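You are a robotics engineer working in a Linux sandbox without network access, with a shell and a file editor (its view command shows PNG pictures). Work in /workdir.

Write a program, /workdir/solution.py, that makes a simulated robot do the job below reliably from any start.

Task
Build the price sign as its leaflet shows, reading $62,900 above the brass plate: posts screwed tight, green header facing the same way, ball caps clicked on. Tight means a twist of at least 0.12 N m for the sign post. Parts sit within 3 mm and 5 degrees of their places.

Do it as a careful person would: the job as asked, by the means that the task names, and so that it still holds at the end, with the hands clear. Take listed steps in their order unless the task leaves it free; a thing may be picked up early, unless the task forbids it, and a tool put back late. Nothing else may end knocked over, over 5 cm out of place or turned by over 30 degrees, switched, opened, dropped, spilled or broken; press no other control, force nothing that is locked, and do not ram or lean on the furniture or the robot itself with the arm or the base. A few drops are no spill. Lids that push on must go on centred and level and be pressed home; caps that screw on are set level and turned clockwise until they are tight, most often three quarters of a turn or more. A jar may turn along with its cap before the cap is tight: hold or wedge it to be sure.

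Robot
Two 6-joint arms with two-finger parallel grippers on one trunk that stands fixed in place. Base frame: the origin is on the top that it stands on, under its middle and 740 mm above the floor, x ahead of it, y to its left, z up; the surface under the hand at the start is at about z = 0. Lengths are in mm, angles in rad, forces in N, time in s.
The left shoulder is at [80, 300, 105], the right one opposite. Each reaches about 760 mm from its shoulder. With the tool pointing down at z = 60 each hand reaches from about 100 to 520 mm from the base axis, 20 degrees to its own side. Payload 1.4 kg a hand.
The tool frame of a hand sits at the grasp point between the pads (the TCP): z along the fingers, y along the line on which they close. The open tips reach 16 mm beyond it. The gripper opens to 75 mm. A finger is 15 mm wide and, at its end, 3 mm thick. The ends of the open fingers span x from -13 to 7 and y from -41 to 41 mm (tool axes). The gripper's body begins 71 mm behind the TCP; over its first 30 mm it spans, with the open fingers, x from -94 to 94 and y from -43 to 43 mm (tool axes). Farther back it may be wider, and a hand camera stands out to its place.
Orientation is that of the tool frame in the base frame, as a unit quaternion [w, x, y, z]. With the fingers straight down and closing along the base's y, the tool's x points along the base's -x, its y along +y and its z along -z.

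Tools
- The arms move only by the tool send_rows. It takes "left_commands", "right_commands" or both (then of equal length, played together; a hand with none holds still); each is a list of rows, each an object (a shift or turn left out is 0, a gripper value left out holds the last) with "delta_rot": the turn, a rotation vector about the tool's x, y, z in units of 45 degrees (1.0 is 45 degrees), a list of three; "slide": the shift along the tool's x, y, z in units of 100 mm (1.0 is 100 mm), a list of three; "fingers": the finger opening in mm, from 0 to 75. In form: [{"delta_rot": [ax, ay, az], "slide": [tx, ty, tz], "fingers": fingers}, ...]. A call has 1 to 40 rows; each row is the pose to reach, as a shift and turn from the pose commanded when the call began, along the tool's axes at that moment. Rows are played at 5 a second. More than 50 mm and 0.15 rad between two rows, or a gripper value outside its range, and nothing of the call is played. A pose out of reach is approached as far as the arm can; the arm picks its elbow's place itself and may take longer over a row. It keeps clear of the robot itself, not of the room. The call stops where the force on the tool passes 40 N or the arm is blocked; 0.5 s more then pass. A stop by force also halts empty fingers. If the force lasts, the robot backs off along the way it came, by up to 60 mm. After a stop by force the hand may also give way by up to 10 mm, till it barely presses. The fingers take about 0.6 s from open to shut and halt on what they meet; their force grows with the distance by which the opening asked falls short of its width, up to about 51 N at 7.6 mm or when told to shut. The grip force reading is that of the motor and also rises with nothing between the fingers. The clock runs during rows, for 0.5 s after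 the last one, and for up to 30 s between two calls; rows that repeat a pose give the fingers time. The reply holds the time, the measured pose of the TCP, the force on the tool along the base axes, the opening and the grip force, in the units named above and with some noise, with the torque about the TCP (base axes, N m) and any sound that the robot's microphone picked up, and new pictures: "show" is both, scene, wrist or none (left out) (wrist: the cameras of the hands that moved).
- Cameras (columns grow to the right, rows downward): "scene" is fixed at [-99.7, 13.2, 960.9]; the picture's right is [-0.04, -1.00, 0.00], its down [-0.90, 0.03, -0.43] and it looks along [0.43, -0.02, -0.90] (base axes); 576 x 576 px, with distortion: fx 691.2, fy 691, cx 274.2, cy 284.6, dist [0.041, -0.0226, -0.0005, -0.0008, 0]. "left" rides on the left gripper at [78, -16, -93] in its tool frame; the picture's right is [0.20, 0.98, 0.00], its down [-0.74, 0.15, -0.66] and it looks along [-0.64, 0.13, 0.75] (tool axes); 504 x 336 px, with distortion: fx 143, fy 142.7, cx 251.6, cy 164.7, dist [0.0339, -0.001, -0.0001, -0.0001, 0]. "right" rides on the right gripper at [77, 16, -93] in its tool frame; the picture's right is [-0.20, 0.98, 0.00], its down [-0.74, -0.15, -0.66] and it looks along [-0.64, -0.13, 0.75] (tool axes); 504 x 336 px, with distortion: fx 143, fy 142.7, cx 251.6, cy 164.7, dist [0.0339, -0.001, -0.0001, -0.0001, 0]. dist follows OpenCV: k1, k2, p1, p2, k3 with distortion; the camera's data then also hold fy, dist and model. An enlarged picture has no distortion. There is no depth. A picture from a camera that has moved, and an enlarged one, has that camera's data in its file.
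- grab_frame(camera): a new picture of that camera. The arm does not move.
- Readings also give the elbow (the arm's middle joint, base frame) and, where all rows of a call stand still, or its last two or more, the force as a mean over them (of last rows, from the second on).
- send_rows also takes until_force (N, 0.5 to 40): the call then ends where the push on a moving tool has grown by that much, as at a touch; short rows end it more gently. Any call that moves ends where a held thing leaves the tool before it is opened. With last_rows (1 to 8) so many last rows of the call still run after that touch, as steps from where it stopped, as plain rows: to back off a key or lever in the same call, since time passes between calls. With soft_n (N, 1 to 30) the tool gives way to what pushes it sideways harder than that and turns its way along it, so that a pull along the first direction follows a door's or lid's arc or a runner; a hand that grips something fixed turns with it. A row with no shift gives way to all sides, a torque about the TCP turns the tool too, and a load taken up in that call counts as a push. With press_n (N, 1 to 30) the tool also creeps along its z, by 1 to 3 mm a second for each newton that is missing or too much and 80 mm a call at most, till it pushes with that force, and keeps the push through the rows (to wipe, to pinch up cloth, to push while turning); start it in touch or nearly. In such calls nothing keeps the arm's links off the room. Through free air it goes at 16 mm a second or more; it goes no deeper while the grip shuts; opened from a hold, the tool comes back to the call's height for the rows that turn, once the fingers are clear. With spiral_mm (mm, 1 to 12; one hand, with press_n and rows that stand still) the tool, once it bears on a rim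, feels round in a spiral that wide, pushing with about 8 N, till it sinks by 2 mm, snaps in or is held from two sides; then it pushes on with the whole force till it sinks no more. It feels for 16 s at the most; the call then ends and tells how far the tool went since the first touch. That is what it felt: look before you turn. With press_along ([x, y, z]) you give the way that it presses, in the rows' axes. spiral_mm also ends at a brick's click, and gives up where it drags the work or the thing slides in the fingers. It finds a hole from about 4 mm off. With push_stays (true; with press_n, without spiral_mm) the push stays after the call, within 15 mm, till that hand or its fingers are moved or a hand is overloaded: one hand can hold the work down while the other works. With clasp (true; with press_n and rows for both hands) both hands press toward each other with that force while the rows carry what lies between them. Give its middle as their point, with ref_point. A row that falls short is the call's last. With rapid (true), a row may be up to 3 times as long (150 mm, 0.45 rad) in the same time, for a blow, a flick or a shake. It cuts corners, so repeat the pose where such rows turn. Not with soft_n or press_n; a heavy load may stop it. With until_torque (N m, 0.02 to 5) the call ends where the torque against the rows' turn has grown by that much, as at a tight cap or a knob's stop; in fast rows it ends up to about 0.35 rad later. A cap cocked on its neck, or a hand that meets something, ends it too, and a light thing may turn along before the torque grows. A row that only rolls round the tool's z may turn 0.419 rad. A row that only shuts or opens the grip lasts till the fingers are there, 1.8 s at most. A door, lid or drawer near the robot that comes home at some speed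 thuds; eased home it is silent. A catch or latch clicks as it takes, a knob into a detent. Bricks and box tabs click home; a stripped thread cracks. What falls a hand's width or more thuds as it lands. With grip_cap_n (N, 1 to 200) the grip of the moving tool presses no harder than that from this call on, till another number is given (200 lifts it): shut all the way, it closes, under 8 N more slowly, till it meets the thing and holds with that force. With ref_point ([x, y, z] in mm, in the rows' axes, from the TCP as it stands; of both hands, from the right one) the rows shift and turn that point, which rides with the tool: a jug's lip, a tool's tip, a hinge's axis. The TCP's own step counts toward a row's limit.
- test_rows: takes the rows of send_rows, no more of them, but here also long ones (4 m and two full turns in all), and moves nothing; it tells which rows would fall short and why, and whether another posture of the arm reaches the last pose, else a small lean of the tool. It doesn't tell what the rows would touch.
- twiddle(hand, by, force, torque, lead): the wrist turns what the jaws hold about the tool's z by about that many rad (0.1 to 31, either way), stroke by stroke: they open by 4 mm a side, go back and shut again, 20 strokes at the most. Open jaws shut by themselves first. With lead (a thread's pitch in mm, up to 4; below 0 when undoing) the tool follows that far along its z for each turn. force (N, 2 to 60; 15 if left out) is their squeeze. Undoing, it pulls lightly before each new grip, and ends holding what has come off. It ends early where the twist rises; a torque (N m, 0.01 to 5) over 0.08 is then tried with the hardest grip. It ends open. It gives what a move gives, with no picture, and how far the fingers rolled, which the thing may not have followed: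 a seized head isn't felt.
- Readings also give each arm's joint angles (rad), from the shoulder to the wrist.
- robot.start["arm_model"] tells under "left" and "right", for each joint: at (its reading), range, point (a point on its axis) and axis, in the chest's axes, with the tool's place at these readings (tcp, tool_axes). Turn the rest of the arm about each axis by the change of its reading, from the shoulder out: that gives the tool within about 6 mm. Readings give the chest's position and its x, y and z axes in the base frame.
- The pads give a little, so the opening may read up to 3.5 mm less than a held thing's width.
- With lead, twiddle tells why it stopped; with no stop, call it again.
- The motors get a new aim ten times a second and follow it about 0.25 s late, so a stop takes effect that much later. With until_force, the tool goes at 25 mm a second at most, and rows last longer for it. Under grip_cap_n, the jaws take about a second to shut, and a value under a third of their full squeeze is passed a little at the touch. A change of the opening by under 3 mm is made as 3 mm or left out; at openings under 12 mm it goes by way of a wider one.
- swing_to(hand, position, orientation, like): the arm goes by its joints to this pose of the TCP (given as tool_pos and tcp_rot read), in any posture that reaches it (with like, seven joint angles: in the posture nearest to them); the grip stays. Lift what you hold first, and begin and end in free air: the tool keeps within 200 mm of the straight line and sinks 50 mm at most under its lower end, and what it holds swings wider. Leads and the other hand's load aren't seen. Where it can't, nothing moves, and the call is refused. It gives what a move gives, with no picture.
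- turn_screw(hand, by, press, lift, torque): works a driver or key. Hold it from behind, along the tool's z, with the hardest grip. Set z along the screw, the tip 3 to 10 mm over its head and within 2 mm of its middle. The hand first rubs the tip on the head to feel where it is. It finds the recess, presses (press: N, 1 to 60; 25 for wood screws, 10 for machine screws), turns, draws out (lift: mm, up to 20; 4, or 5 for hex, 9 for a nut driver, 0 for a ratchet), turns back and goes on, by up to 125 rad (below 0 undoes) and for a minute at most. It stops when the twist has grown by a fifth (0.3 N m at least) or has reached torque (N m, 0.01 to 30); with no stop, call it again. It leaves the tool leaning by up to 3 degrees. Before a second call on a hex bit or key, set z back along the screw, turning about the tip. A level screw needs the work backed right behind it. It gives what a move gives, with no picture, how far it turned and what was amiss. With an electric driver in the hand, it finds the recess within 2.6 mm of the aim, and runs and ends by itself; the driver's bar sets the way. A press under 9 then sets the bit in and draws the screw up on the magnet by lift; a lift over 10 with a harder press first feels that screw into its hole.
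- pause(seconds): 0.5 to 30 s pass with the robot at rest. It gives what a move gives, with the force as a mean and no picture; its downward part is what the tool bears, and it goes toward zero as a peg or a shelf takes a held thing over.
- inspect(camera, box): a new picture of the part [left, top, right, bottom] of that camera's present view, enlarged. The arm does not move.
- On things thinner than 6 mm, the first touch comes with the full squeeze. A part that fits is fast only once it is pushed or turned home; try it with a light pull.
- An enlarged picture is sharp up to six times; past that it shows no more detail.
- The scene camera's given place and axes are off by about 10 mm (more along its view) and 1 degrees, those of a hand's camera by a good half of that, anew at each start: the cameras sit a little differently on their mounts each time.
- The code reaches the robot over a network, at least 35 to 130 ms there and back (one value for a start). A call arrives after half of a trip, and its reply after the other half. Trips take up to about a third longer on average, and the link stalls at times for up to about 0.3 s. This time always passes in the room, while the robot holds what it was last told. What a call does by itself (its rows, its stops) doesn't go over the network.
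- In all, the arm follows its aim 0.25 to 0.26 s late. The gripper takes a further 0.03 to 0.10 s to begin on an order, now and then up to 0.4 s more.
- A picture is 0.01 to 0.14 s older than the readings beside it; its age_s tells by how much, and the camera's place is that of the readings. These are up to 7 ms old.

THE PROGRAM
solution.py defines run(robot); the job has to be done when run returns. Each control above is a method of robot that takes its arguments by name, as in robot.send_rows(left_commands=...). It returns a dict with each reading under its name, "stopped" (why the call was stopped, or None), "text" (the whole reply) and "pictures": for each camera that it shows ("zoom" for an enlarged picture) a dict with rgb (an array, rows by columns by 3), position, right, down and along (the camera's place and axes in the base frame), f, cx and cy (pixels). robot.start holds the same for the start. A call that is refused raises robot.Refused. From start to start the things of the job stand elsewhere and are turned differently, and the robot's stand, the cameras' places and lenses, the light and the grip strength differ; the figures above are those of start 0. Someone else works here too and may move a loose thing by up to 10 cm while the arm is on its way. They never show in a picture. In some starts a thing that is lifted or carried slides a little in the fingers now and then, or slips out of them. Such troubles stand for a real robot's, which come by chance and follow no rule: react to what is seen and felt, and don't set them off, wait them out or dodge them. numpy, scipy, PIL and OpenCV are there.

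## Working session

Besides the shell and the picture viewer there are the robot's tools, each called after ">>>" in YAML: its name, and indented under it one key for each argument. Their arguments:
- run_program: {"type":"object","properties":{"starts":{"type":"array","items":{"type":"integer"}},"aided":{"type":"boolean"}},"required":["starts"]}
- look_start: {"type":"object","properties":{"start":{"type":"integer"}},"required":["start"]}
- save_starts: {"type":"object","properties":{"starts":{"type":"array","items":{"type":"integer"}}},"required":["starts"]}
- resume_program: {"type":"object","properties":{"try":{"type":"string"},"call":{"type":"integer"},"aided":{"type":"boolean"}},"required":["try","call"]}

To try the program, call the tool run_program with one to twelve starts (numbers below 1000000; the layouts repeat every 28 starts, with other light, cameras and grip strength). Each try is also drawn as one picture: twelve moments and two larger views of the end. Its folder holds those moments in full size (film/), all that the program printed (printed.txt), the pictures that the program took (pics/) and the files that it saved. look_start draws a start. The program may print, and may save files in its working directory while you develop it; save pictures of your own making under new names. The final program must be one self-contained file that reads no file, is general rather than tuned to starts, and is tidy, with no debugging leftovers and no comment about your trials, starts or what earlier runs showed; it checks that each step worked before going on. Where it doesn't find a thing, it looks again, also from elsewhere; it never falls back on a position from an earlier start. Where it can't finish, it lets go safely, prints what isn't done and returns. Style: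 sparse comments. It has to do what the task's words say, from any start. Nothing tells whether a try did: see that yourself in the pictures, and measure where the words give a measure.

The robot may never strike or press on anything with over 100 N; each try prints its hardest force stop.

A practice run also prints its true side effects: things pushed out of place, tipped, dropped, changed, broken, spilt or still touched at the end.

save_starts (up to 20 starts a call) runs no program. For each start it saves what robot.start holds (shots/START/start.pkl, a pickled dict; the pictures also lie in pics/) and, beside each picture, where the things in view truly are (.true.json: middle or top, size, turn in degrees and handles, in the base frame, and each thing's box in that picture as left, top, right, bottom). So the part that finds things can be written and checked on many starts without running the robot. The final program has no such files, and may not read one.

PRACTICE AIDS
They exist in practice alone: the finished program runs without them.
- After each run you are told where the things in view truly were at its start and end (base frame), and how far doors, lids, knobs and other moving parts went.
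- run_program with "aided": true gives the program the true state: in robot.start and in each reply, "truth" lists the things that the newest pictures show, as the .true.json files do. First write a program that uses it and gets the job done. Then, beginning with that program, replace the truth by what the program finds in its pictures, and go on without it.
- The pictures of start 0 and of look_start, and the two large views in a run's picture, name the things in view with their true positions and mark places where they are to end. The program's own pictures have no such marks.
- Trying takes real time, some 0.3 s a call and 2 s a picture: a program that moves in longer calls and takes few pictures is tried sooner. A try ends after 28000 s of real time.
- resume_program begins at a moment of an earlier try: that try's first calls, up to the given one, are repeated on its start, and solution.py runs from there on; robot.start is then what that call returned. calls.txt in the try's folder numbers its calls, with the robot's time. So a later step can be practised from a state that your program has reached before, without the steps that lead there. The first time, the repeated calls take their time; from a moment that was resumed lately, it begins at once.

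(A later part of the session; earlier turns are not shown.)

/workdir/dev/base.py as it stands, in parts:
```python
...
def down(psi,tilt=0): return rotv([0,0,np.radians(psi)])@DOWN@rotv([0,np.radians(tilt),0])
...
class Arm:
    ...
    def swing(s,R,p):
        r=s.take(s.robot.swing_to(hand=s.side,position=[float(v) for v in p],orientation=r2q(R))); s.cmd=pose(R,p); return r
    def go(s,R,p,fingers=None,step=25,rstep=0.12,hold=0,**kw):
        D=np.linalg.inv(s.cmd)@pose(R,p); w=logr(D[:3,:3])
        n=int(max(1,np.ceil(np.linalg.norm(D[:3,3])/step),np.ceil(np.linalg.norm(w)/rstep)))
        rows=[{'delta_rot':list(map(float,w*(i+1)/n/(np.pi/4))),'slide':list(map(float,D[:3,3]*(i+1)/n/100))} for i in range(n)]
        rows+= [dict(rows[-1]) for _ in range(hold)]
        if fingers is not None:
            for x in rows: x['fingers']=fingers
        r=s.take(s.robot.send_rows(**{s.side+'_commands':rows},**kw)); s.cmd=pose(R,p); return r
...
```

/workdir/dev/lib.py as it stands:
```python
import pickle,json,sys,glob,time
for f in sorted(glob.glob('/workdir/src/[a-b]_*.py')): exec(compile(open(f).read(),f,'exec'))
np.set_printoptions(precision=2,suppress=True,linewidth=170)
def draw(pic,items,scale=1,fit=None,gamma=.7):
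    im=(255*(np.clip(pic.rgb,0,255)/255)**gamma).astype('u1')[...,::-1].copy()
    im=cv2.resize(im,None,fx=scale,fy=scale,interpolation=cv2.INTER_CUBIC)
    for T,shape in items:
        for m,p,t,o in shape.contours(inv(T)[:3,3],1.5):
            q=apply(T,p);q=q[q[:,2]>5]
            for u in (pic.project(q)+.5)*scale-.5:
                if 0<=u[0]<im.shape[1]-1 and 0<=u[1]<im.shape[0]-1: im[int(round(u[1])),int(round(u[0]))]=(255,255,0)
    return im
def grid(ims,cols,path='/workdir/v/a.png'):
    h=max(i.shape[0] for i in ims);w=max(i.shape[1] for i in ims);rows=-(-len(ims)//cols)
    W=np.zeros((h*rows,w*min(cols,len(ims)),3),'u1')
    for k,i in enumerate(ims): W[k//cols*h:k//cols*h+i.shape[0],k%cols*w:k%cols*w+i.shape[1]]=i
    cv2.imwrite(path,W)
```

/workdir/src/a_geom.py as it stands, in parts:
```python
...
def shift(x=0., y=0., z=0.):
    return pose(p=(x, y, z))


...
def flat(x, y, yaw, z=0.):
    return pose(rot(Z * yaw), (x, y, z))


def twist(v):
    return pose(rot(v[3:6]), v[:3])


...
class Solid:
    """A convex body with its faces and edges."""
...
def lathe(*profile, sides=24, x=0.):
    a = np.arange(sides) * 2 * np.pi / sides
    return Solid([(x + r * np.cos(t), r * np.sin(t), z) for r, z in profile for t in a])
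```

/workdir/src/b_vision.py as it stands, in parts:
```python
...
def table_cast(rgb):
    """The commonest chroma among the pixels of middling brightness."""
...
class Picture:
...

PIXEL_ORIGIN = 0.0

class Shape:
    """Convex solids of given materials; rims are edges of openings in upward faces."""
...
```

View /workdir/v/a.png

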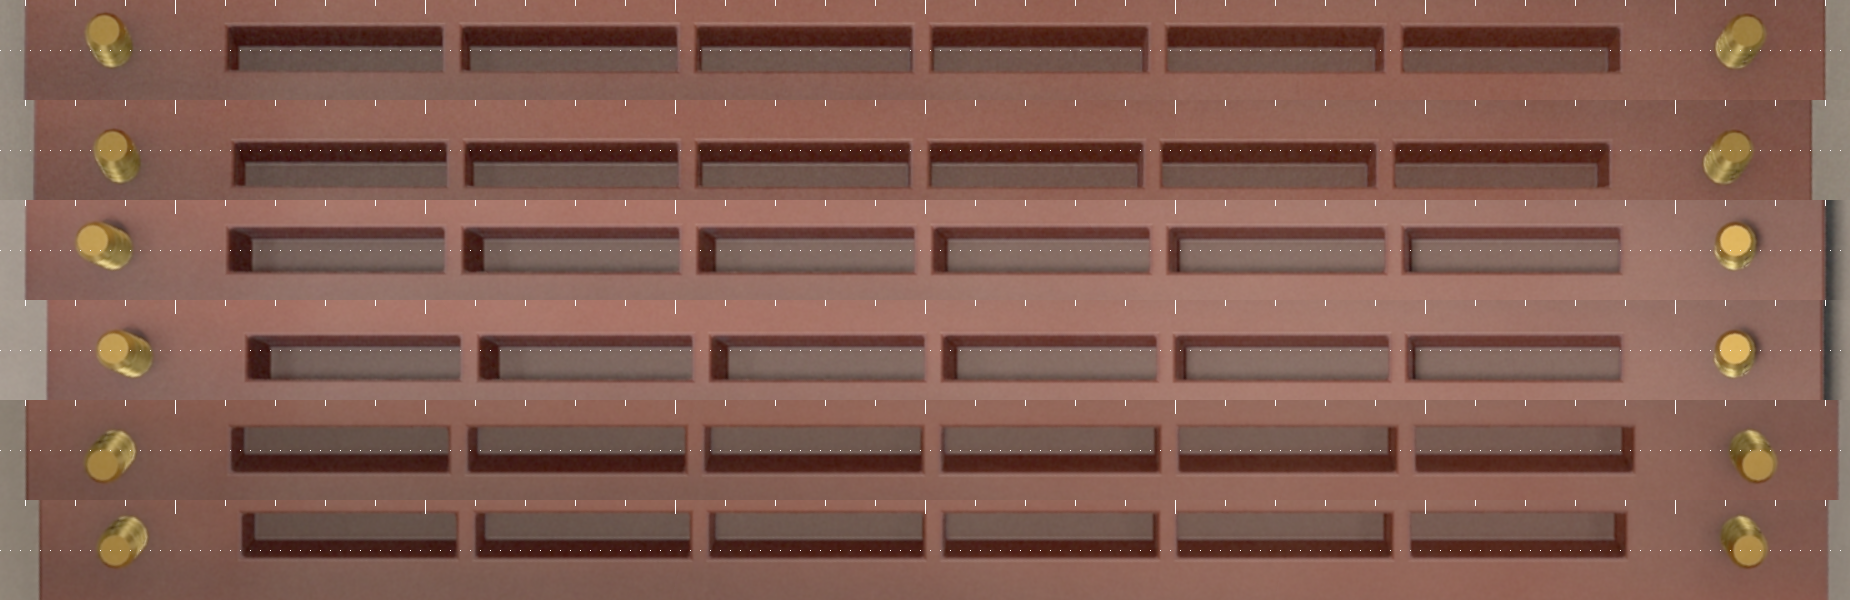

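```bash
cd /workdir; cat >> dev/lib.py <<'E'
def plinth(H=24,sx=162,pitch=47,sl=43.2,sw=9.2):
    rims=[]
    for k in range(6):
        x=(k-2.5)*pitch
        for s in(-1,1):
            rims.append([(x-sl/2,s*sw/2,H),(x+sl/2,s*sw/2,H),(0,-s,0)])
            rims.append([(x+s*sl/2,-sw/2,H),(x+s*sl/2,sw/2,H),(-s,0,0)])
    return Shape((box((-180,180),(-36,36),(0,H)),'red'),*[(lathe((4,H),(4,36.5),(3,38),x=s*sx),'brass') for s in(-1,1)],rims=rims)
E
cat > dev/t5.py <<'E'
exec(open('dev/lib.py').read())
ims=[];OUT={}
for run in ('006_start7','006_start4','006_start1'):
    d=pickle.load(open(f'runs/{run}/data.pkl','rb'));D=d['D'];st=d['start']
    tr={t['name']:t for t in st['truth']}['sign plinth']
    P=flat(*tr['centre'][:2],tr['yaw']*DEG)
    raws=[x for x in D if x['tag']=='raw'];zs=[x for x in D if x['tag']=='zoom']
    for i,(a,b) in enumerate(zip(raws,zs)):
        cast=table_cast([x for x in raws if x['side']==a['side']][0]['pic']['rgb'])
        p,z=Picture(a['pic'],cast),Picture(b['pic'],cast)
        S=plinth(24);S0=Shape(S.solids[0])
        Tt=a['T']; C=inv(Tt)@p.pose
        place=lambda x:inv(Tt@twist(x)@C)@P
        sig=[8,8,8,.06,.06,.06]
        t=time.time()
        F=Fit([(p,S0,place,None)],sig,[.2,.15,.1,.06,.03])
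        res=[]
        for H in (24,25,26,28):
            S=plinth(H)
            G=Fit([(p,S,place,None),(z,S,place,None)],sig,[.03,.02,.01],F.x)
            res.append('%.2f/%.2f'%(G.share,np.mean(np.minimum(np.abs(G.misfit),1))))
            if H==26:K=G
        OUT[run,i]=dict(side=a['side'],q=a['q'],T=Tt,x=K.x,info=K.information,C=C,F=a['F'])
        if run=='006_start7' or i%10==0: print(i,a['side'],K.x[:3],K.x[3:]/DEG,*res,K.spread[:3],'%.1f'%(time.time()-t))
        if run=='006_start7' and i in (1,15,18,21,33,37): ims.append(draw(z,[(place(K.x),plinth(26))]))
grid(ims,3);pickle.dump(OUT,open('dev/arm.pkl','wb'))
E
python3 dev/t5.py
```

```text
0 left [3.53 3.54 4.58] [-0.57  2.39  2.81] 0.89/0.34 0.89/0.34 0.90/0.33 0.92/0.34 [0.29 1.51 0.53] 0.1
1 left [4.48 3.52 5.19] [-0.53  2.28  3.05] 0.85/0.32 0.87/0.32 0.88/0.32 0.90/0.33 [0.16 0.75 0.35] 0.1
2 left [3.94 4.74 5.76] [-0.58  2.3   2.86] 0.88/0.34 0.89/0.33 0.90/0.33 0.89/0.33 [0.24 0.67 0.31] 0.1
3 left [4.56 3.77 5.11] [-0.46  2.35  3.  ] 0.87/0.36 0.87/0.36 0.89/0.35 0.91/0.36 [0.15 0.78 0.36] 0.1
4 left [3.72 4.51 5.5 ] [-0.44  2.03  3.11] 0.77/0.32 0.78/0.31 0.79/0.31 0.79/0.29 [0.24 0.79 0.37] 0.1
5 left [4.97 3.91 5.74] [-0.8   2.26  2.75] 0.86/0.35 0.87/0.34 0.89/0.33 0.90/0.35 [0.15 0.73 0.34] 0.1
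6 left [5.68 4.23 5.78] [-0.04  2.32  2.79] 0.90/0.33 0.91/0.33 0.92/0.33 0.94/0.35 [0.2  0.8  0.31] 0.1
7 left [4.06 3.55 5.15] [-0.39  2.16  3.17] 0.86/0.33 0.87/0.33 0.88/0.33 0.90/0.33 [0.17 0.84 0.33] 0.1
8 left [3.72 4.35 5.87] [0.27 1.92 3.03] 0.74/0.32 0.74/0.33 0.75/0.33 0.78/0.33 [0.17 0.86 0.56] 0.1
9 left [4.7  3.91 5.41] [-0.81  2.28  2.92] 0.86/0.34 0.87/0.33 0.89/0.33 0.91/0.34 [0.15 0.8  0.33] 0.1
10 left [4.89 4.14 5.96] [-0.87  2.3   3.04] 0.89/0.30 0.91/0.30 0.92/0.29 0.93/0.28 [0.15 0.63 0.5 ] 0.1
11 left [4.01 3.55 5.67] [-1.22  2.15  2.94] 0.86/0.31 0.85/0.32 0.87/0.32 0.89/0.32 [0.14 0.71 0.3 ] 0.1
12 left [4.17 4.56 7.21] [-0.65  2.28  2.95] 0.91/0.31 0.90/0.30 0.91/0.30 0.91/0.31 [0.25 0.7  0.3 ] 0.1
13 left [4.27 4.24 8.57] [-1.29  2.08  2.99] 0.93/0.28 0.94/0.28 0.93/0.28 0.93/0.29 [0.31 0.79 0.25] 0.1
14 left [8.24 2.9  7.87] [-0.21  2.81  2.92] 0.94/0.26 0.94/0.24 0.95/0.24 0.94/0.26 [0.2  0.87 0.27] 0.1
15 left [9.34 2.4  6.68] [-0.04  2.52  2.6 ] 0.94/0.25 0.94/0.25 0.93/0.26 0.94/0.25 [0.2  0.73 0.3 ] 0.1
16 left [1.07 4.93 5.25] [-0.72  2.03  3.15] 0.84/0.24 0.84/0.24 0.84/0.23 0.84/0.23 [0.42 0.57 0.36] 0.1
17 left [1.75 2.82 3.8 ] [-1.83  1.12  3.12] 0.85/0.31 0.87/0.31 0.87/0.32 0.82/0.34 [0.55 0.44 0.49] 0.1
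18 left [-6.27  1.94 -4.28] [-0.41  6.05  3.98] 0.80/0.30 0.79/0.30 0.79/0.31 0.64/0.55 [0.63 0.67 0.68] 0.1
19 left [6.48 2.46 6.39] [-0.24  2.45  2.92] 0.87/0.41 0.87/0.42 0.88/0.42 0.89/0.40 [0.29 1.5  0.33] 0.1
20 right [-1.1  -3.49  9.02] [-1.67  1.75 -0.67] 0.81/0.36 0.81/0.36 0.81/0.36 0.83/0.36 [0.27 1.41 0.38] 0.1
21 right [-1.03 -4.35  8.85] [-1.65  1.84 -0.5 ] 0.78/0.41 0.78/0.41 0.78/0.41 0.80/0.41 [0.16 0.73 0.31] 0.1
22 right [-0.95 -5.72  9.43] [-1.18  1.94 -0.65] 0.85/0.32 0.86/0.32 0.86/0.33 0.87/0.32 [0.22 0.64 0.24] 0.1
23 right [-1.36 -3.9   9.4 ] [-1.65  1.93 -0.57] 0.77/0.40 0.77/0.40 0.77/0.41 0.79/0.41 [0.16 0.72 0.3 ] 0.1
24 right [-0.74 -3.03  9.3 ] [-1.76  1.46 -0.42] 0.79/0.42 0.79/0.42 0.79/0.42 0.80/0.42 [0.2  0.69 0.31] 0.1
25 right [-2.04 -4.    8.89] [-1.65  1.8  -0.81] 0.79/0.38 0.80/0.38 0.80/0.39 0.81/0.39 [0.16 0.68 0.29] 0.1
26 right [-2.53 -5.66  9.08] [-1.48  2.01 -0.84] 0.74/0.34 0.75/0.34 0.75/0.34 0.76/0.34 [0.22 0.7  0.28] 0.1
27 right [-0.68 -4.85  9.23] [-1.45  1.86 -0.41] 0.77/0.38 0.77/0.38 0.77/0.38 0.77/0.38 [0.17 0.72 0.29] 0.1
28 right [-1.91 -4.39  8.55] [-1.88  1.7  -0.68] 0.69/0.35 0.70/0.36 0.70/0.35 0.70/0.35 [0.17 0.9  0.55] 0.1
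29 right [-1.22 -4.69  9.05] [-1.92  1.92 -0.56] 0.78/0.41 0.78/0.40 0.78/0.41 0.79/0.40 [0.17 0.74 0.29] 0.1
30 right [-0.93 -4.51  9.69] [-1.79  2.   -0.66] 0.89/0.29 0.89/0.29 0.90/0.28 0.90/0.28 [0.15 0.53 0.4 ] 0.1
31 right [-1.83 -4.2   8.97] [-1.3   1.79 -0.62] 0.77/0.40 0.77/0.40 0.77/0.40 0.78/0.40 [0.16 0.73 0.29] 0.1
32 right [ 0.24 -7.75 10.22] [-1.08  2.23 -0.64] 0.87/0.31 0.88/0.31 0.88/0.30 0.88/0.30 [0.22 0.64 0.24] 0.1
33 right [ 1.41 -9.32 11.13] [-1.01  2.3  -0.6 ] 0.91/0.31 0.91/0.31 0.91/0.30 0.90/0.31 [0.3  0.83 0.26] 0.1
34 right [ 2.25 -5.72  8.72] [-1.38  2.52  0.19] 0.89/0.24 0.89/0.25 0.91/0.25 0.91/0.23 [0.23 0.94 0.26] 0.1
35 right [-1.48 -3.77  7.99] [-1.29  1.7   0.85] 0.92/0.24 0.93/0.24 0.93/0.24 0.93/0.24 [0.17 0.81 0.27] 0.1
36 right [-4.06 -8.76  9.07] [-1.17  2.55 -0.47] 0.70/0.30 0.70/0.30 0.71/0.30 0.72/0.28 [0.58 0.66 0.46] 0.1
37 right [-7.47 -8.06  6.54] [-0.23  3.73 -0.59] 0.91/0.30 0.93/0.30 0.93/0.30 0.92/0.30 [0.47 0.42 0.48] 0.1
38 right [ -0.52 -11.45   6.52] [-0.88 -1.81 -2.19] 0.87/0.35 0.86/0.35 0.60/0.52 0.64/0.46 [1.39 0.56 0.62] 0.1
39 right [ 4.46 -3.13  6.32] [-2.    1.18  0.08] 0.81/0.28 0.80/0.29 0.79/0.27 0.79/0.27 [0.5  1.5  0.33] 0.1
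0 left [11.12  4.25 -5.63] [ 1.04  0.41 -1.  ] 0.85/0.32 0.85/0.33 0.85/0.33 0.84/0.33 [0.33 1.62 0.39] 0.1
10 left [-7.07  4.99 -4.77] [ 0.63  0.21 -0.95] 0.62/0.42 0.62/0.49 0.63/0.27 0.62/0.26 [0.63 1.23 0.84] 0.1
20 right [-4.13  5.35  7.21] [ 2.3  -2.02  1.56] 0.84/0.26 0.85/0.26 0.85/0.26 0.86/0.25 [0.27 0.95 0.43] 0.1
30 right [-5.02  4.51  3.79] [ 0.87 -1.47  1.7 ] 0.90/0.32 0.90/0.31 0.90/0.31 0.89/0.32 [0.19 0.37 0.27] 0.1
0 left [-5.55  1.27  8.5 ] [ 1.17 -1.98  0.1 ] 0.73/0.36 0.73/0.36 0.73/0.36 0.73/0.37 [3.55 1.64 0.52] 0.1
10 left [ 4.75 -0.74 11.39] [-0.41 -1.54  0.1 ] 0.67/0.38 0.67/0.34 0.66/0.32 0.66/0.31 [0.52 0.58 0.54] 0.1
20 right [ 3.83 12.85 -5.76] [-0.17 -0.41 -1.14] 0.83/0.27 0.84/0.28 0.85/0.28 0.85/0.28 [0.33 1.28 0.56] 0.1
30 right [ 5.23 11.44 -9.85] [-1.78 -0.65 -1.16] 0.87/0.29 0.86/0.28 0.86/0.27 0.86/0.28 [0.34 0.51 0.35] 0.1
```

View /workdir/v/a.png

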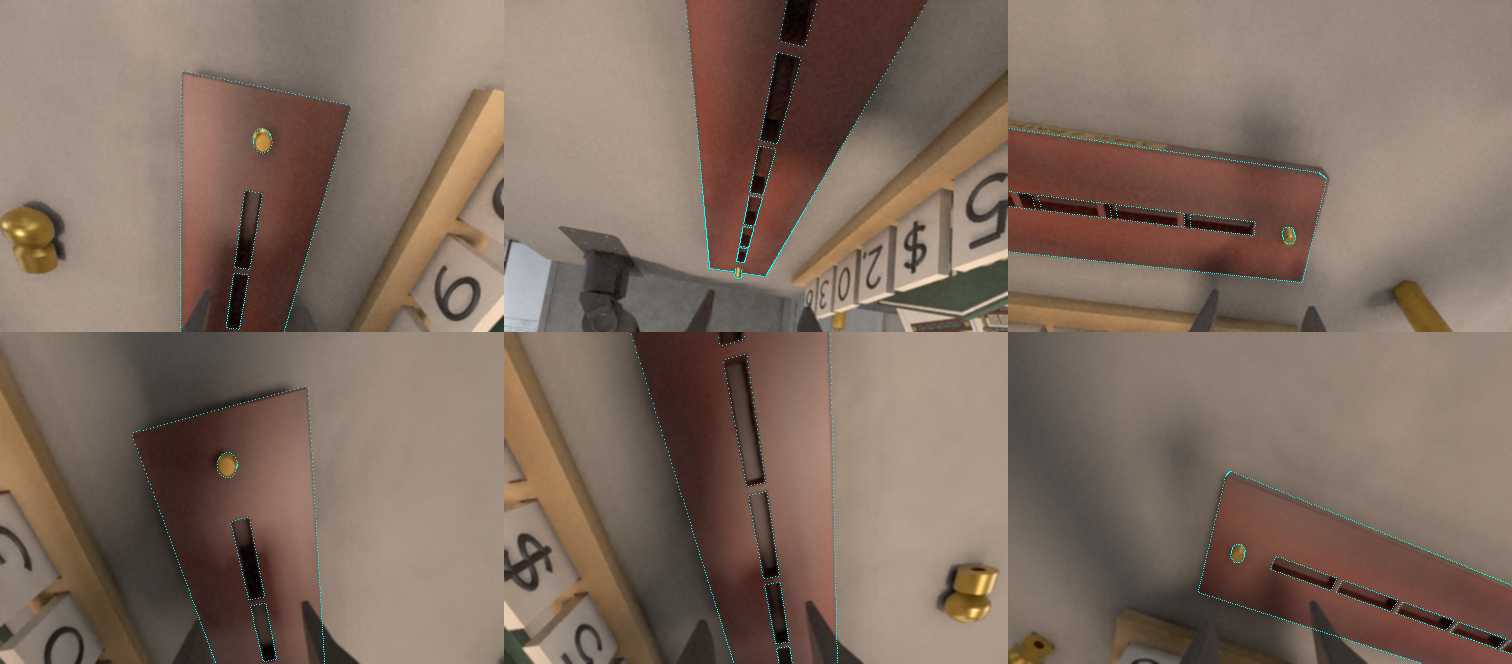

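```bash
cd /workdir; cat >> dev/lib.py <<'E'
def rack(L=208,W=20,H=16): return Shape((box((-L,L),(-W,W),(0,H)),'wood'))
def tile(w=21,t=4,h=66): return Shape((box((-w,w),(-t,t),(0,h)),'white'))
def header(hb=12,gl=125,gt=6,hs=50,top=80):
    return Shape((box((-180,180),(-16,16),(0,hb)),'green'),(Solid([(x,y,z) for y in(-gt,gt) for x,z in((-gl,hb),(gl,hb),(gl,hs),(-gl,hs),(0,top))]),'green'))
def descend(cost,d,steps,rounds=3):
    best=cost(d)
    for r in range(rounds):
        for k in steps:
            for s in(1,-1):
                while True:
                    e=dict(d);e[k]+=s*steps[k]/2**r;c=cost(e)
                    if c<best: best,d=c,e
                    else: break
    return d,best
E
cat > dev/t6.py <<'E'
exec(open('dev/lib.py').read())
ims=[];S=[]
for run in ('006_start7','006_start4','006_start1'):
    d=pickle.load(open(f'runs/{run}/data.pkl','rb'));D=d['D'];st=d['start']
    tr={t['name']:t for t in st['truth']}
    fl=lambda n:flat(*tr[n]['centre'][:2],tr[n]['yaw']*DEG)
    P,Hd=fl('sign plinth'),fl('sign header')
    Rk=flat(*(np.array(tr['dollar tile']['centre'])+tr['two tile']['centre'])[:2]/2,tr['two tile']['yaw']*DEG)
    cast=table_cast(st['pictures']['scene']['rgb'])
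    pics={k:[Picture(x['pic'],cast) for x in D if x['tag']==k] for k in('plinth','header','rack')}
    S.append(dict(P=P,Hd=Hd,Rk=Rk,pics=pics,x=None))
def fit(s,d,reaches):
    pl,hd,rk,tl=plinth(d['H']),header(d['hb'],d['gl'],d['gt'],d['hs'],d['top']),rack(d['L'],d['W'],d['RH']),tile(21,d['t'])
    cam=lambda p,x:inv(p.pose)@s['P']@twist(x[:6])@inv(s['P'])
    terms=[(p,pl,lambda x,p=p:cam(p,x)@s['P'],None) for p in s['pics']['plinth']]
    terms+=[(p,hd,lambda x,p=p:cam(p,x)@s['Hd']@flat(*x[6:9]),None) for p in s['pics']['header']]
    tiles=lambda x,p:[(cam(p,x)@s['Rk']@flat(*x[9:12])@shift((k-3.5)*52,0,5),tl) for k in range(8)]
    terms+=[(p,rk,lambda x,p=p:cam(p,x)@s['Rk']@flat(*x[9:12]),lambda x,p=p:tiles(x,p)) for p in s['pics']['rack']]
    return Fit(terms,[15,15,15,.02,.02,.03,1,1,.01,1,1,.01],reaches,s['x']),terms
d=dict(H=26,hb=12,gl=125,gt=6,hs=50,top=80,L=208,W=20,RH=16,t=4)
for s in S: s['x']=fit(s,d,[.025,.015,.008,.004,.002])[0].x
def cost(d): return sum(np.mean(np.minimum(np.abs(fit(s,d,[.003,.002])[0].misfit),4)) for s in S)
d,c=descend(cost,d,dict(H=2,hb=2,gl=2,gt=1,hs=4,L=2,W=2),2);print(d,c)
for s in S:
    F,terms=fit(s,d,[.003,.002,.001]);print(F.x[:3],F.x[3:6]/DEG,F.x[6:],F.share)
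    if s is not S[2]:
      for i in (3,5,8): 
        p,sh,pl,bl=terms[i];ims.append(draw(p,[(pl(F.x),sh)]+(bl(F.x) if bl else []))[100:480])
grid(ims,3)
E
time python3 dev/t6.py
```

```text
{'H': 23.0, 'hb': 11.0, 'gl': 128.0, 'gt': 5.5, 'hs': 46.0, 'top': 80, 'L': 210.0, 'W': 21.0, 'RH': 16, 't': 4} 2.0635859976723485
[  4.42  -9.74 -14.79] [-1.05 -0.73  0.4 ] [ 0.78 -0.11 -0.   -0.17 -3.04 -0.01] 0.5915119363395226
[  4.6   -3.05 -21.86] [-1.17 -0.38  0.99] [ 0.6  -1.45  0.   -0.26 -2.18 -0.  ] 0.6646499567847882
[ 7.73 17.37 15.63] [1.23 0.03 1.36] [ 0.01 -1.93 -0.01  0.06 -1.98 -0.  ] 0.6307053941908713
real	0m11.374s
user	0m11.403s
sys	0m0.164s
```

View /workdir/v/a.png

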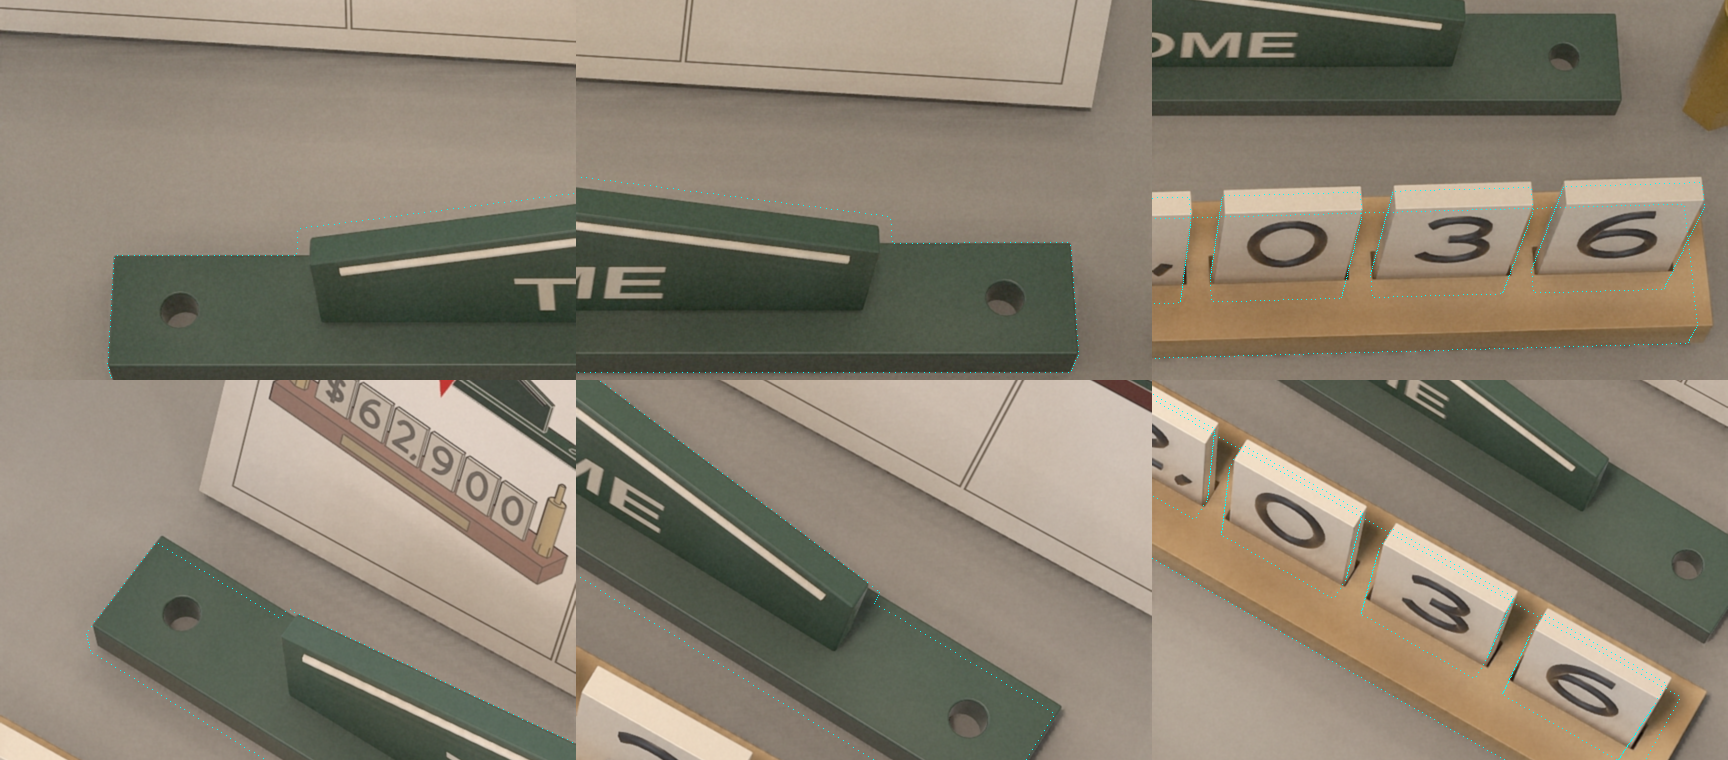

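```bash
cd /workdir; python3 - <<'E'
s=open('dev/t6.py').read()
s=s.replace("d=dict(H=26,hb=12,gl=125,gt=6,hs=50,top=80,L=208,W=20,RH=16,t=4)","d=dict(H=26,hb=12,gl=125,gt=4,hs=44,top=80,L=214,W=23,RH=16,t=4)")
s=s.replace("d,c=descend(cost,d,dict(H=2,hb=2,gl=2,gt=1,hs=4,L=2,W=2),2);print(d,c)","d,c=descend(cost,d,dict(H=2,hb=1,gl=1,gt=1,hs=2,L=1,W=1),2);print(d,c)")
s=s.replace("if s is not S[2]","if s is S[1]")
open('dev/t6.py','w').write(s)
E
python3 dev/t6.py
cat > dev/t7.py <<'E'
exec(open('dev/lib.py').read())
V=[]
for run in ('006_start7','006_start4'):
    d=pickle.load(open(f'runs/{run}/data.pkl','rb'));D=d['D'];st=d['start']
    tr={t['name']:t for t in st['truth']}
    fl=lambda n:flat(*tr[n]['centre'][:2],tr[n]['yaw']*DEG)
    P=fl('sign plinth')
    Rk=flat(*(np.array(tr['dollar tile']['centre'])+tr['two tile']['centre'])[:2]/2,tr['two tile']['yaw']*DEG)
    raws=[x for x in D if x['tag']=='raw'];zs=[x for x in D if x['tag']=='zoom']
    for i in (1,8,10,13,15,16,17,18,21,28,30,33,35,36,37):
        a,b=raws[i],zs[i]
        cast=table_cast([x for x in raws if x['side']==a['side']][0]['pic']['rgb'])
        p,z=Picture(a['pic'],cast),Picture(b['pic'],cast)
        V.append(dict(p=p,z=z,T=a['T'],C=inv(a['T'])@p.pose,P=P,Rk=Rk,x=None))
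def fit(v,d,reaches,use=(0,1)):
    pl,rk,tl=plinth(d['H']),rack(d['L'],d['W'],d['RH']),tile(21,4)
    cam=lambda x:inv(v['T']@twist(x)@v['C'])
    R=lambda x:cam(x)@v['Rk']@flat(*x[6:9])
    terms=[]
    for p in [(v['p'],v['z'])[k] for k in use]:
        p.c=p.c0+d['o'] if p is v['p'] else p.c0+d['oz']
        terms+=[(p,pl,lambda x:cam(x)@v['P'],None),(p,rk,R,lambda x:[(R(x)@shift((k-3.5)*52,0,5),tl) for k in range(8)])]
    return Fit(terms,[8,8,8,.06,.06,.06,1,1,.01],reaches,v['x']),terms
d=dict(H=26,L=214,W=23,RH=16,o=0,oz=0)
for v in V:
    v['p'].c0=v['p'].c;v['z'].c0=v['z'].c
    v['x']=fit(v,d,[.2,.15,.1,.06,.03,.02],(0,))[0].x
def cost(d): return np.mean([np.mean(np.minimum(np.abs(fit(v,d,[.012])[0].misfit),1.5)) for v in V])
for k,vals in dict(H=(22,24,25,26,27,28,30),o=(-.5,-.25,0,.25,.5),RH=(14,16,18),W=(22,23,24)).items():
    print(k,[(u,round(cost({**d,k:u}),3)) for u in vals])
E
time python3 dev/t7.py
```

```text
{'H': 25.0, 'hb': 9.5, 'gl': 127.5, 'gt': 4, 'hs': 44, 'top': 80, 'L': 213.0, 'W': 25.5, 'RH': 16, 't': 4} 1.78618713738574
[  4.42  -9.09 -17.55] [ 0.66 -0.66  0.42] [ 0.71 -1.41 -0.   -1.09  0.82 -0.01] 0.7308707124010554
[  5.34  -2.95 -20.44] [ 0.24 -0.93  0.97] [ 0.55 -0.48 -0.   -0.7   1.33 -0.01] 0.6523053665910808
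[ 7.83 16.52 12.34] [-0.68  0.3   1.28] [-0.26 -1.58 -0.01  0.32  0.8  -0.  ] 0.7450657894736842
H [(22, np.float64(0.4)), (24, np.float64(0.371)), (25, np.float64(0.364)), (26, np.float64(0.357)), (27, np.float64(0.36)), (28, np.float64(0.372)), (30, np.float64(0.396))]
o [(-0.5, np.float64(0.363)), (-0.25, np.float64(0.334)), (0, np.float64(0.357)), (0.25, np.float64(0.42)), (0.5, np.float64(0.503))]
RH [(14, np.float64(0.359)), (16, np.float64(0.357)), (18, np.float64(0.351))]
W [(22, np.float64(0.361)), (23, np.float64(0.357)), (24, np.float64(0.356))]
real	0m13.701s
user	0m13.763s
sys	0m0.128s
```

```bash
cd /workdir; sed -i 's/^PIXEL_ORIGIN = 0.0/PIXEL_ORIGIN = 0.5/' src/b_vision.py; python3 - <<'E'
s=open('dev/t6.py').read()
s=s.replace("d,c=descend(cost,d,dict(H=2,hb=1,gl=1,gt=1,hs=2,L=1,W=1),2);print(d,c)","")
s=s.replace("L=214,W=23","L=214,W=24").replace("if s is S[1]","if s is not S[2]").replace("[100:480]","[180:480]")
open('dev/t6.py','w').write(s)
E
python3 dev/t6.py
```

```text
[  4.58  -9.64 -18.06] [-0.37 -0.75  0.4 ] [ 0.79  0.02 -0.   -0.7   0.43 -0.01] 0.7068661971830986
[  5.19  -2.83 -23.64] [-0.37 -0.43  1.06] [ 1.12  0.78 -0.   -0.07  0.68 -0.  ] 0.7218890554722639
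[ 7.68 17.1  12.13] [0.12 0.11 1.34] [-0.29  0.14 -0.01  0.31  0.62 -0.  ] 0.7223587223587223
```

View /workdir/v/a.png

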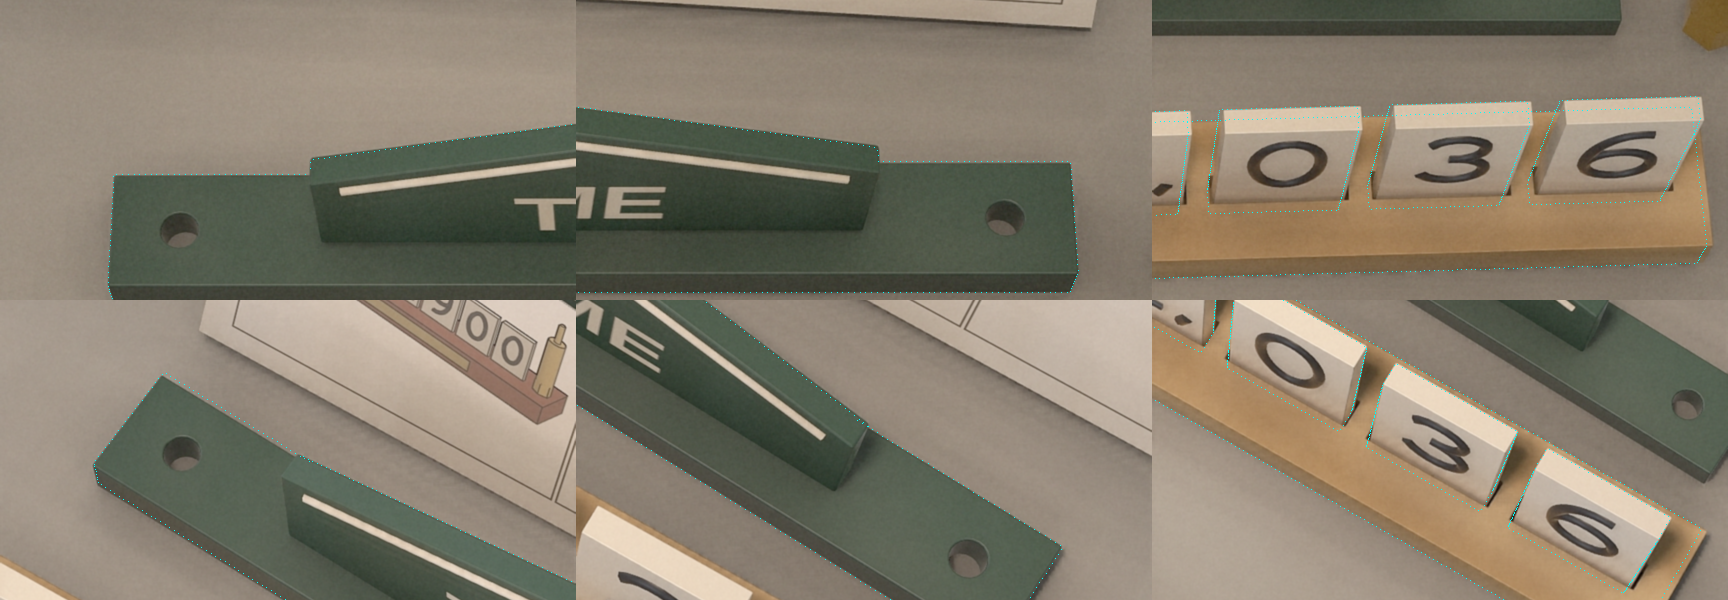

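```bash
cd /workdir; cat > dev/p3.py <<'E'
def proj(p,X):
    X=np.atleast_2d(X)-p['position']; x,y,z=X@p['right'],X@p['down'],X@p['along']; x,y=x/z,y/z
    r=x*x+y*y;k=p['dist'];s=1+k[0]*r+k[1]*r*r
    return np.c_[p['cx']+p['f']*x*s,p['cy']+p['fy']*y*s]
def run(robot):
    L,R=Arm(robot,'left'),Arm(robot,'right')
    D=[]
    def keep(tag,r,A=None):
        for k,p in r['pictures'].items():
            D.append(dict(tag=tag,cam=k,pic=p,side=A and A.side,q=None if A is None else A.q.copy(),T=None if A is None else A.T.copy(),gap=A and A.gap,L=L.T.copy(),R=R.T.copy()))
    def zoom(tag,A,X,h):
        r=robot.grab_frame(camera=A.side);keep(tag+'raw',r,A)
        c=proj(r['pictures'][A.side],X)[0]
        keep(tag,robot.inspect(camera=A.side,box=[int(c[0]-1.5*h),int(c[1]-h),int(c[0]+1.5*h),int(c[1]+h)]),A)
    L.swing(down(0),[350,280,150])
    L.go(down(0,-30),[300,290,150]);L.go(down(0,-45),[230,276,130]);zoom('post',L,[260,276,47],56)
    L.go(down(0,-45),[200,276,90]);zoom('post',L,[260,276,47],56)
    L.go(down(0,0),[240,200,150]);L.go(down(0,0),[160,140,140]);L.go(down(0,0),[150,90,70]);zoom('cap',L,[101,75,12],28)
    L.go(down(0,0),[200,100,140]);L.go(down(0,0),[230,60,140],fingers=20,hold=3)
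    R.swing(down(0),[330,-250,150])
    R.go(down(60,0),[250,-150,140]);R.go(down(90,-30),[230,-60,150]);zoom('fing',R,[240,60,170],56)
    R.go(down(90,-30),[230,-90,150]);L.go(down(-45,0),[230,60,140]);zoom('fing',R,[240,60,170],56)
    L.go(down(-90,0),[230,90,140]);zoom('fing',R,[240,90,170],56)
    pickle.dump(dict(D=D,start=robot.start),open('data.pkl','wb'))
E
cat dev/base.py dev/p3.py > solution.py
```

```text
(no output)
```

>>> run_program:
  starts: [7]

```text
start 7: the program crashed; ended at 11 s after 13 calls; force stops 0; side effects: none; picture: runs/007_start7/film.png
truly, at the start (base frame, mm): sign plinth middle [233.0, -5.0, 19.0], turned -86.0 degrees; zero tile middle [342.0, 165.0, 38.0], turned -88.0 degrees; nine tile middle [344.0, 113.0, 38.0], turned -88.0 degrees; dollar tile middle [348.0, 9.0, 38.0], turned -88.0 degrees; two tile middle [349.0, -43.0, 38.0], turned -88.0 degrees; zero tile middle [351.0, -95.0, 38.0], turned -88.0 degrees; six tile middle [355.0, -198.0, 38.0], turned -88.0 degrees; sign header middle [428.0, -29.0, 40.0], turned -90.0 degrees; sign post middle [260.0, 276.0, 47.0], turned -59.0 degrees; sign post middle [419.0, -241.0, 47.0], turned -101.0 degrees; ball cap middle [101.0, 75.0, 12.0], turned -91.0 degrees; ball cap middle [407.0, -299.0, 12.0], turned 150.0 degrees; three tile middle [353.0, -147.0, 38.0], turned -88.0 degrees; light bulb middle [420.0, 462.0, 38.0], turned -90.0 degrees; light bulb middle [420.0, 510.0, 38.0], turned -90.0 degrees; bulb block middle [420.0, 510.0, 9.0], turned -90.0 degrees
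truly, at the end (base frame, mm): sign plinth middle [233.0, -5.0, 19.0], turned -86.0 degrees; zero tile middle [342.0, 165.0, 38.0], turned -88.0 degrees; nine tile middle [344.0, 113.0, 38.0], turned -88.0 degrees; dollar tile middle [348.0, 9.0, 38.0], turned -88.0 degrees; two tile middle [349.0, -43.0, 38.0], turned -88.0 degrees; zero tile middle [351.0, -95.0, 38.0], turned -88.0 degrees; six tile middle [355.0, -198.0, 38.0], turned -88.0 degrees; sign header middle [428.0, -29.0, 40.0], turned -90.0 degrees; sign post middle [260.0, 276.0, 47.0], turned -59.0 degrees; sign post middle [419.0, -241.0, 47.0], turned -101.0 degrees; ball cap middle [101.0, 75.0, 12.0], turned -91.0 degrees; ball cap middle [407.0, -299.0, 12.0], turned 150.0 degrees; five tile middle [346.0, 61.0, 38.0], turned -88.0 degrees; three tile middle [353.0, -147.0, 38.0], turned -88.0 degrees; tile rack middle [349.0, -17.0, 8.0], turned -88.0 degrees; leaflet middle [597.0, -14.0, 133.0], turned -94.0 degrees
Traceback (most recent call last):
  File "solution.py", line 50, in run
    L.go(down(0,0),[240,200,150]);L.go(down(0,0),[160,140,140]);L.go(down(0,0),[150,90,70]);zoom('cap',L,[101,75,12],28)
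                                                                                            ~~~~^^^^^^^^^^^^^^^^^^^^^^^^
  File "solution.py", line 46, in zoom
    keep(tag,robot.inspect(camera=A.side,box=[int(c[0]-1.5*h),int(c[1]-h),int(c[0]+1.5*h),int(c[1]+h)]),A)
             ~~~~~~~~~~~~~^^^^^^^^^^^^^^^^^^^^^^^^^^^^^^^^^^^^^^^^^^^^^^^^^^^^^^^^^^^^^^^^^^^^^^^^^^^^^
Refused: -12 is not a number from 0 to 336
```

```bash
cd /workdir; cat > dev/t8.py <<'E'
exec(open('dev/lib.py').read())
D=pickle.load(open(sorted(glob.glob('runs/*/data.pkl'))[-1],'rb'))['D']
grid([draw(Picture(x['pic'],(0,0)),[],gamma=.55) for x in D if not x['tag'].endswith('raw')],3)
E
python3 dev/t8.py
```

```text
(no output)
```

View /workdir/v/a.png

```text
read_image /workdir/v/a.png failed: ret.returncode=1, ret.stderr=b'convert: the picture is 1728x10944 pixels; each side may be at most 4096\n'
```

```bash
cd /workdir; sed -i "s/c=proj(r\['pictures'\]\[A.side\],X)\[0\]/c=np.clip(proj(r['pictures'][A.side],X)[0],[1.5*h,h],[504-1.5*h,336-h])/; s/\[150,90,70\]/[130,90,70]/" dev/p3.py; cat dev/base.py dev/p3.py > solution.py
```

```text
(no output)
```

>>> run_program:
  starts: [7]

```text
start 7: the program ran to its end; ended at 25 s after 27 calls; force stops 0; side effects: none; picture: runs/008_start7/film.png
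truly, at the start (base frame, mm): sign plinth middle [233.0, -5.0, 19.0], turned -86.0 degrees; zero tile middle [342.0, 165.0, 38.0], turned -88.0 degrees; nine tile middle [344.0, 113.0, 38.0], turned -88.0 degrees; dollar tile middle [348.0, 9.0, 38.0], turned -88.0 degrees; two tile middle [349.0, -43.0, 38.0], turned -88.0 degrees; zero tile middle [351.0, -95.0, 38.0], turned -88.0 degrees; six tile middle [355.0, -198.0, 38.0], turned -88.0 degrees; sign header middle [428.0, -29.0, 40.0], turned -90.0 degrees; sign post middle [260.0, 276.0, 47.0], turned -59.0 degrees; sign post middle [419.0, -241.0, 47.0], turned -101.0 degrees; ball cap middle [101.0, 75.0, 12.0], turned -91.0 degrees; ball cap middle [407.0, -299.0, 12.0], turned 150.0 degrees; three tile middle [353.0, -147.0, 38.0], turned -88.0 degrees; light bulb middle [420.0, 462.0, 38.0], turned -90.0 degrees; light bulb middle [420.0, 510.0, 38.0], turned -90.0 degrees; bulb block middle [420.0, 510.0, 9.0], turned -90.0 degrees
truly, at the end (base frame, mm): sign plinth middle [233.0, -5.0, 19.0], turned -86.0 degrees; zero tile middle [342.0, 165.0, 38.0], turned -88.0 degrees; nine tile middle [344.0, 113.0, 38.0], turned -88.0 degrees; dollar tile middle [348.0, 9.0, 38.0], turned -88.0 degrees; two tile middle [349.0, -43.0, 38.0], turned -88.0 degrees; zero tile middle [351.0, -95.0, 38.0], turned -88.0 degrees; six tile middle [355.0, -198.0, 38.0], turned -88.0 degrees; sign header middle [428.0, -29.0, 40.0], turned -90.0 degrees; sign post middle [260.0, 276.0, 47.0], turned -59.0 degrees; sign post middle [419.0, -241.0, 47.0], turned -101.0 degrees; ball cap middle [101.0, 75.0, 12.0], turned -91.0 degrees; ball cap middle [407.0, -299.0, 12.0], turned 150.0 degrees; five tile middle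 [346.0, 61.0, 38.0], turned -88.0 degrees; three tile middle [353.0, -147.0, 38.0], turned -88.0 degrees; tile rack middle [349.0, -17.0, 8.0], turned -88.0 degrees; leaflet middle [597.0, -14.0, 133.0], turned -94.0 degrees
```

```bash
cd /workdir; python3 dev/t8.py
```

```text
(no output)
```

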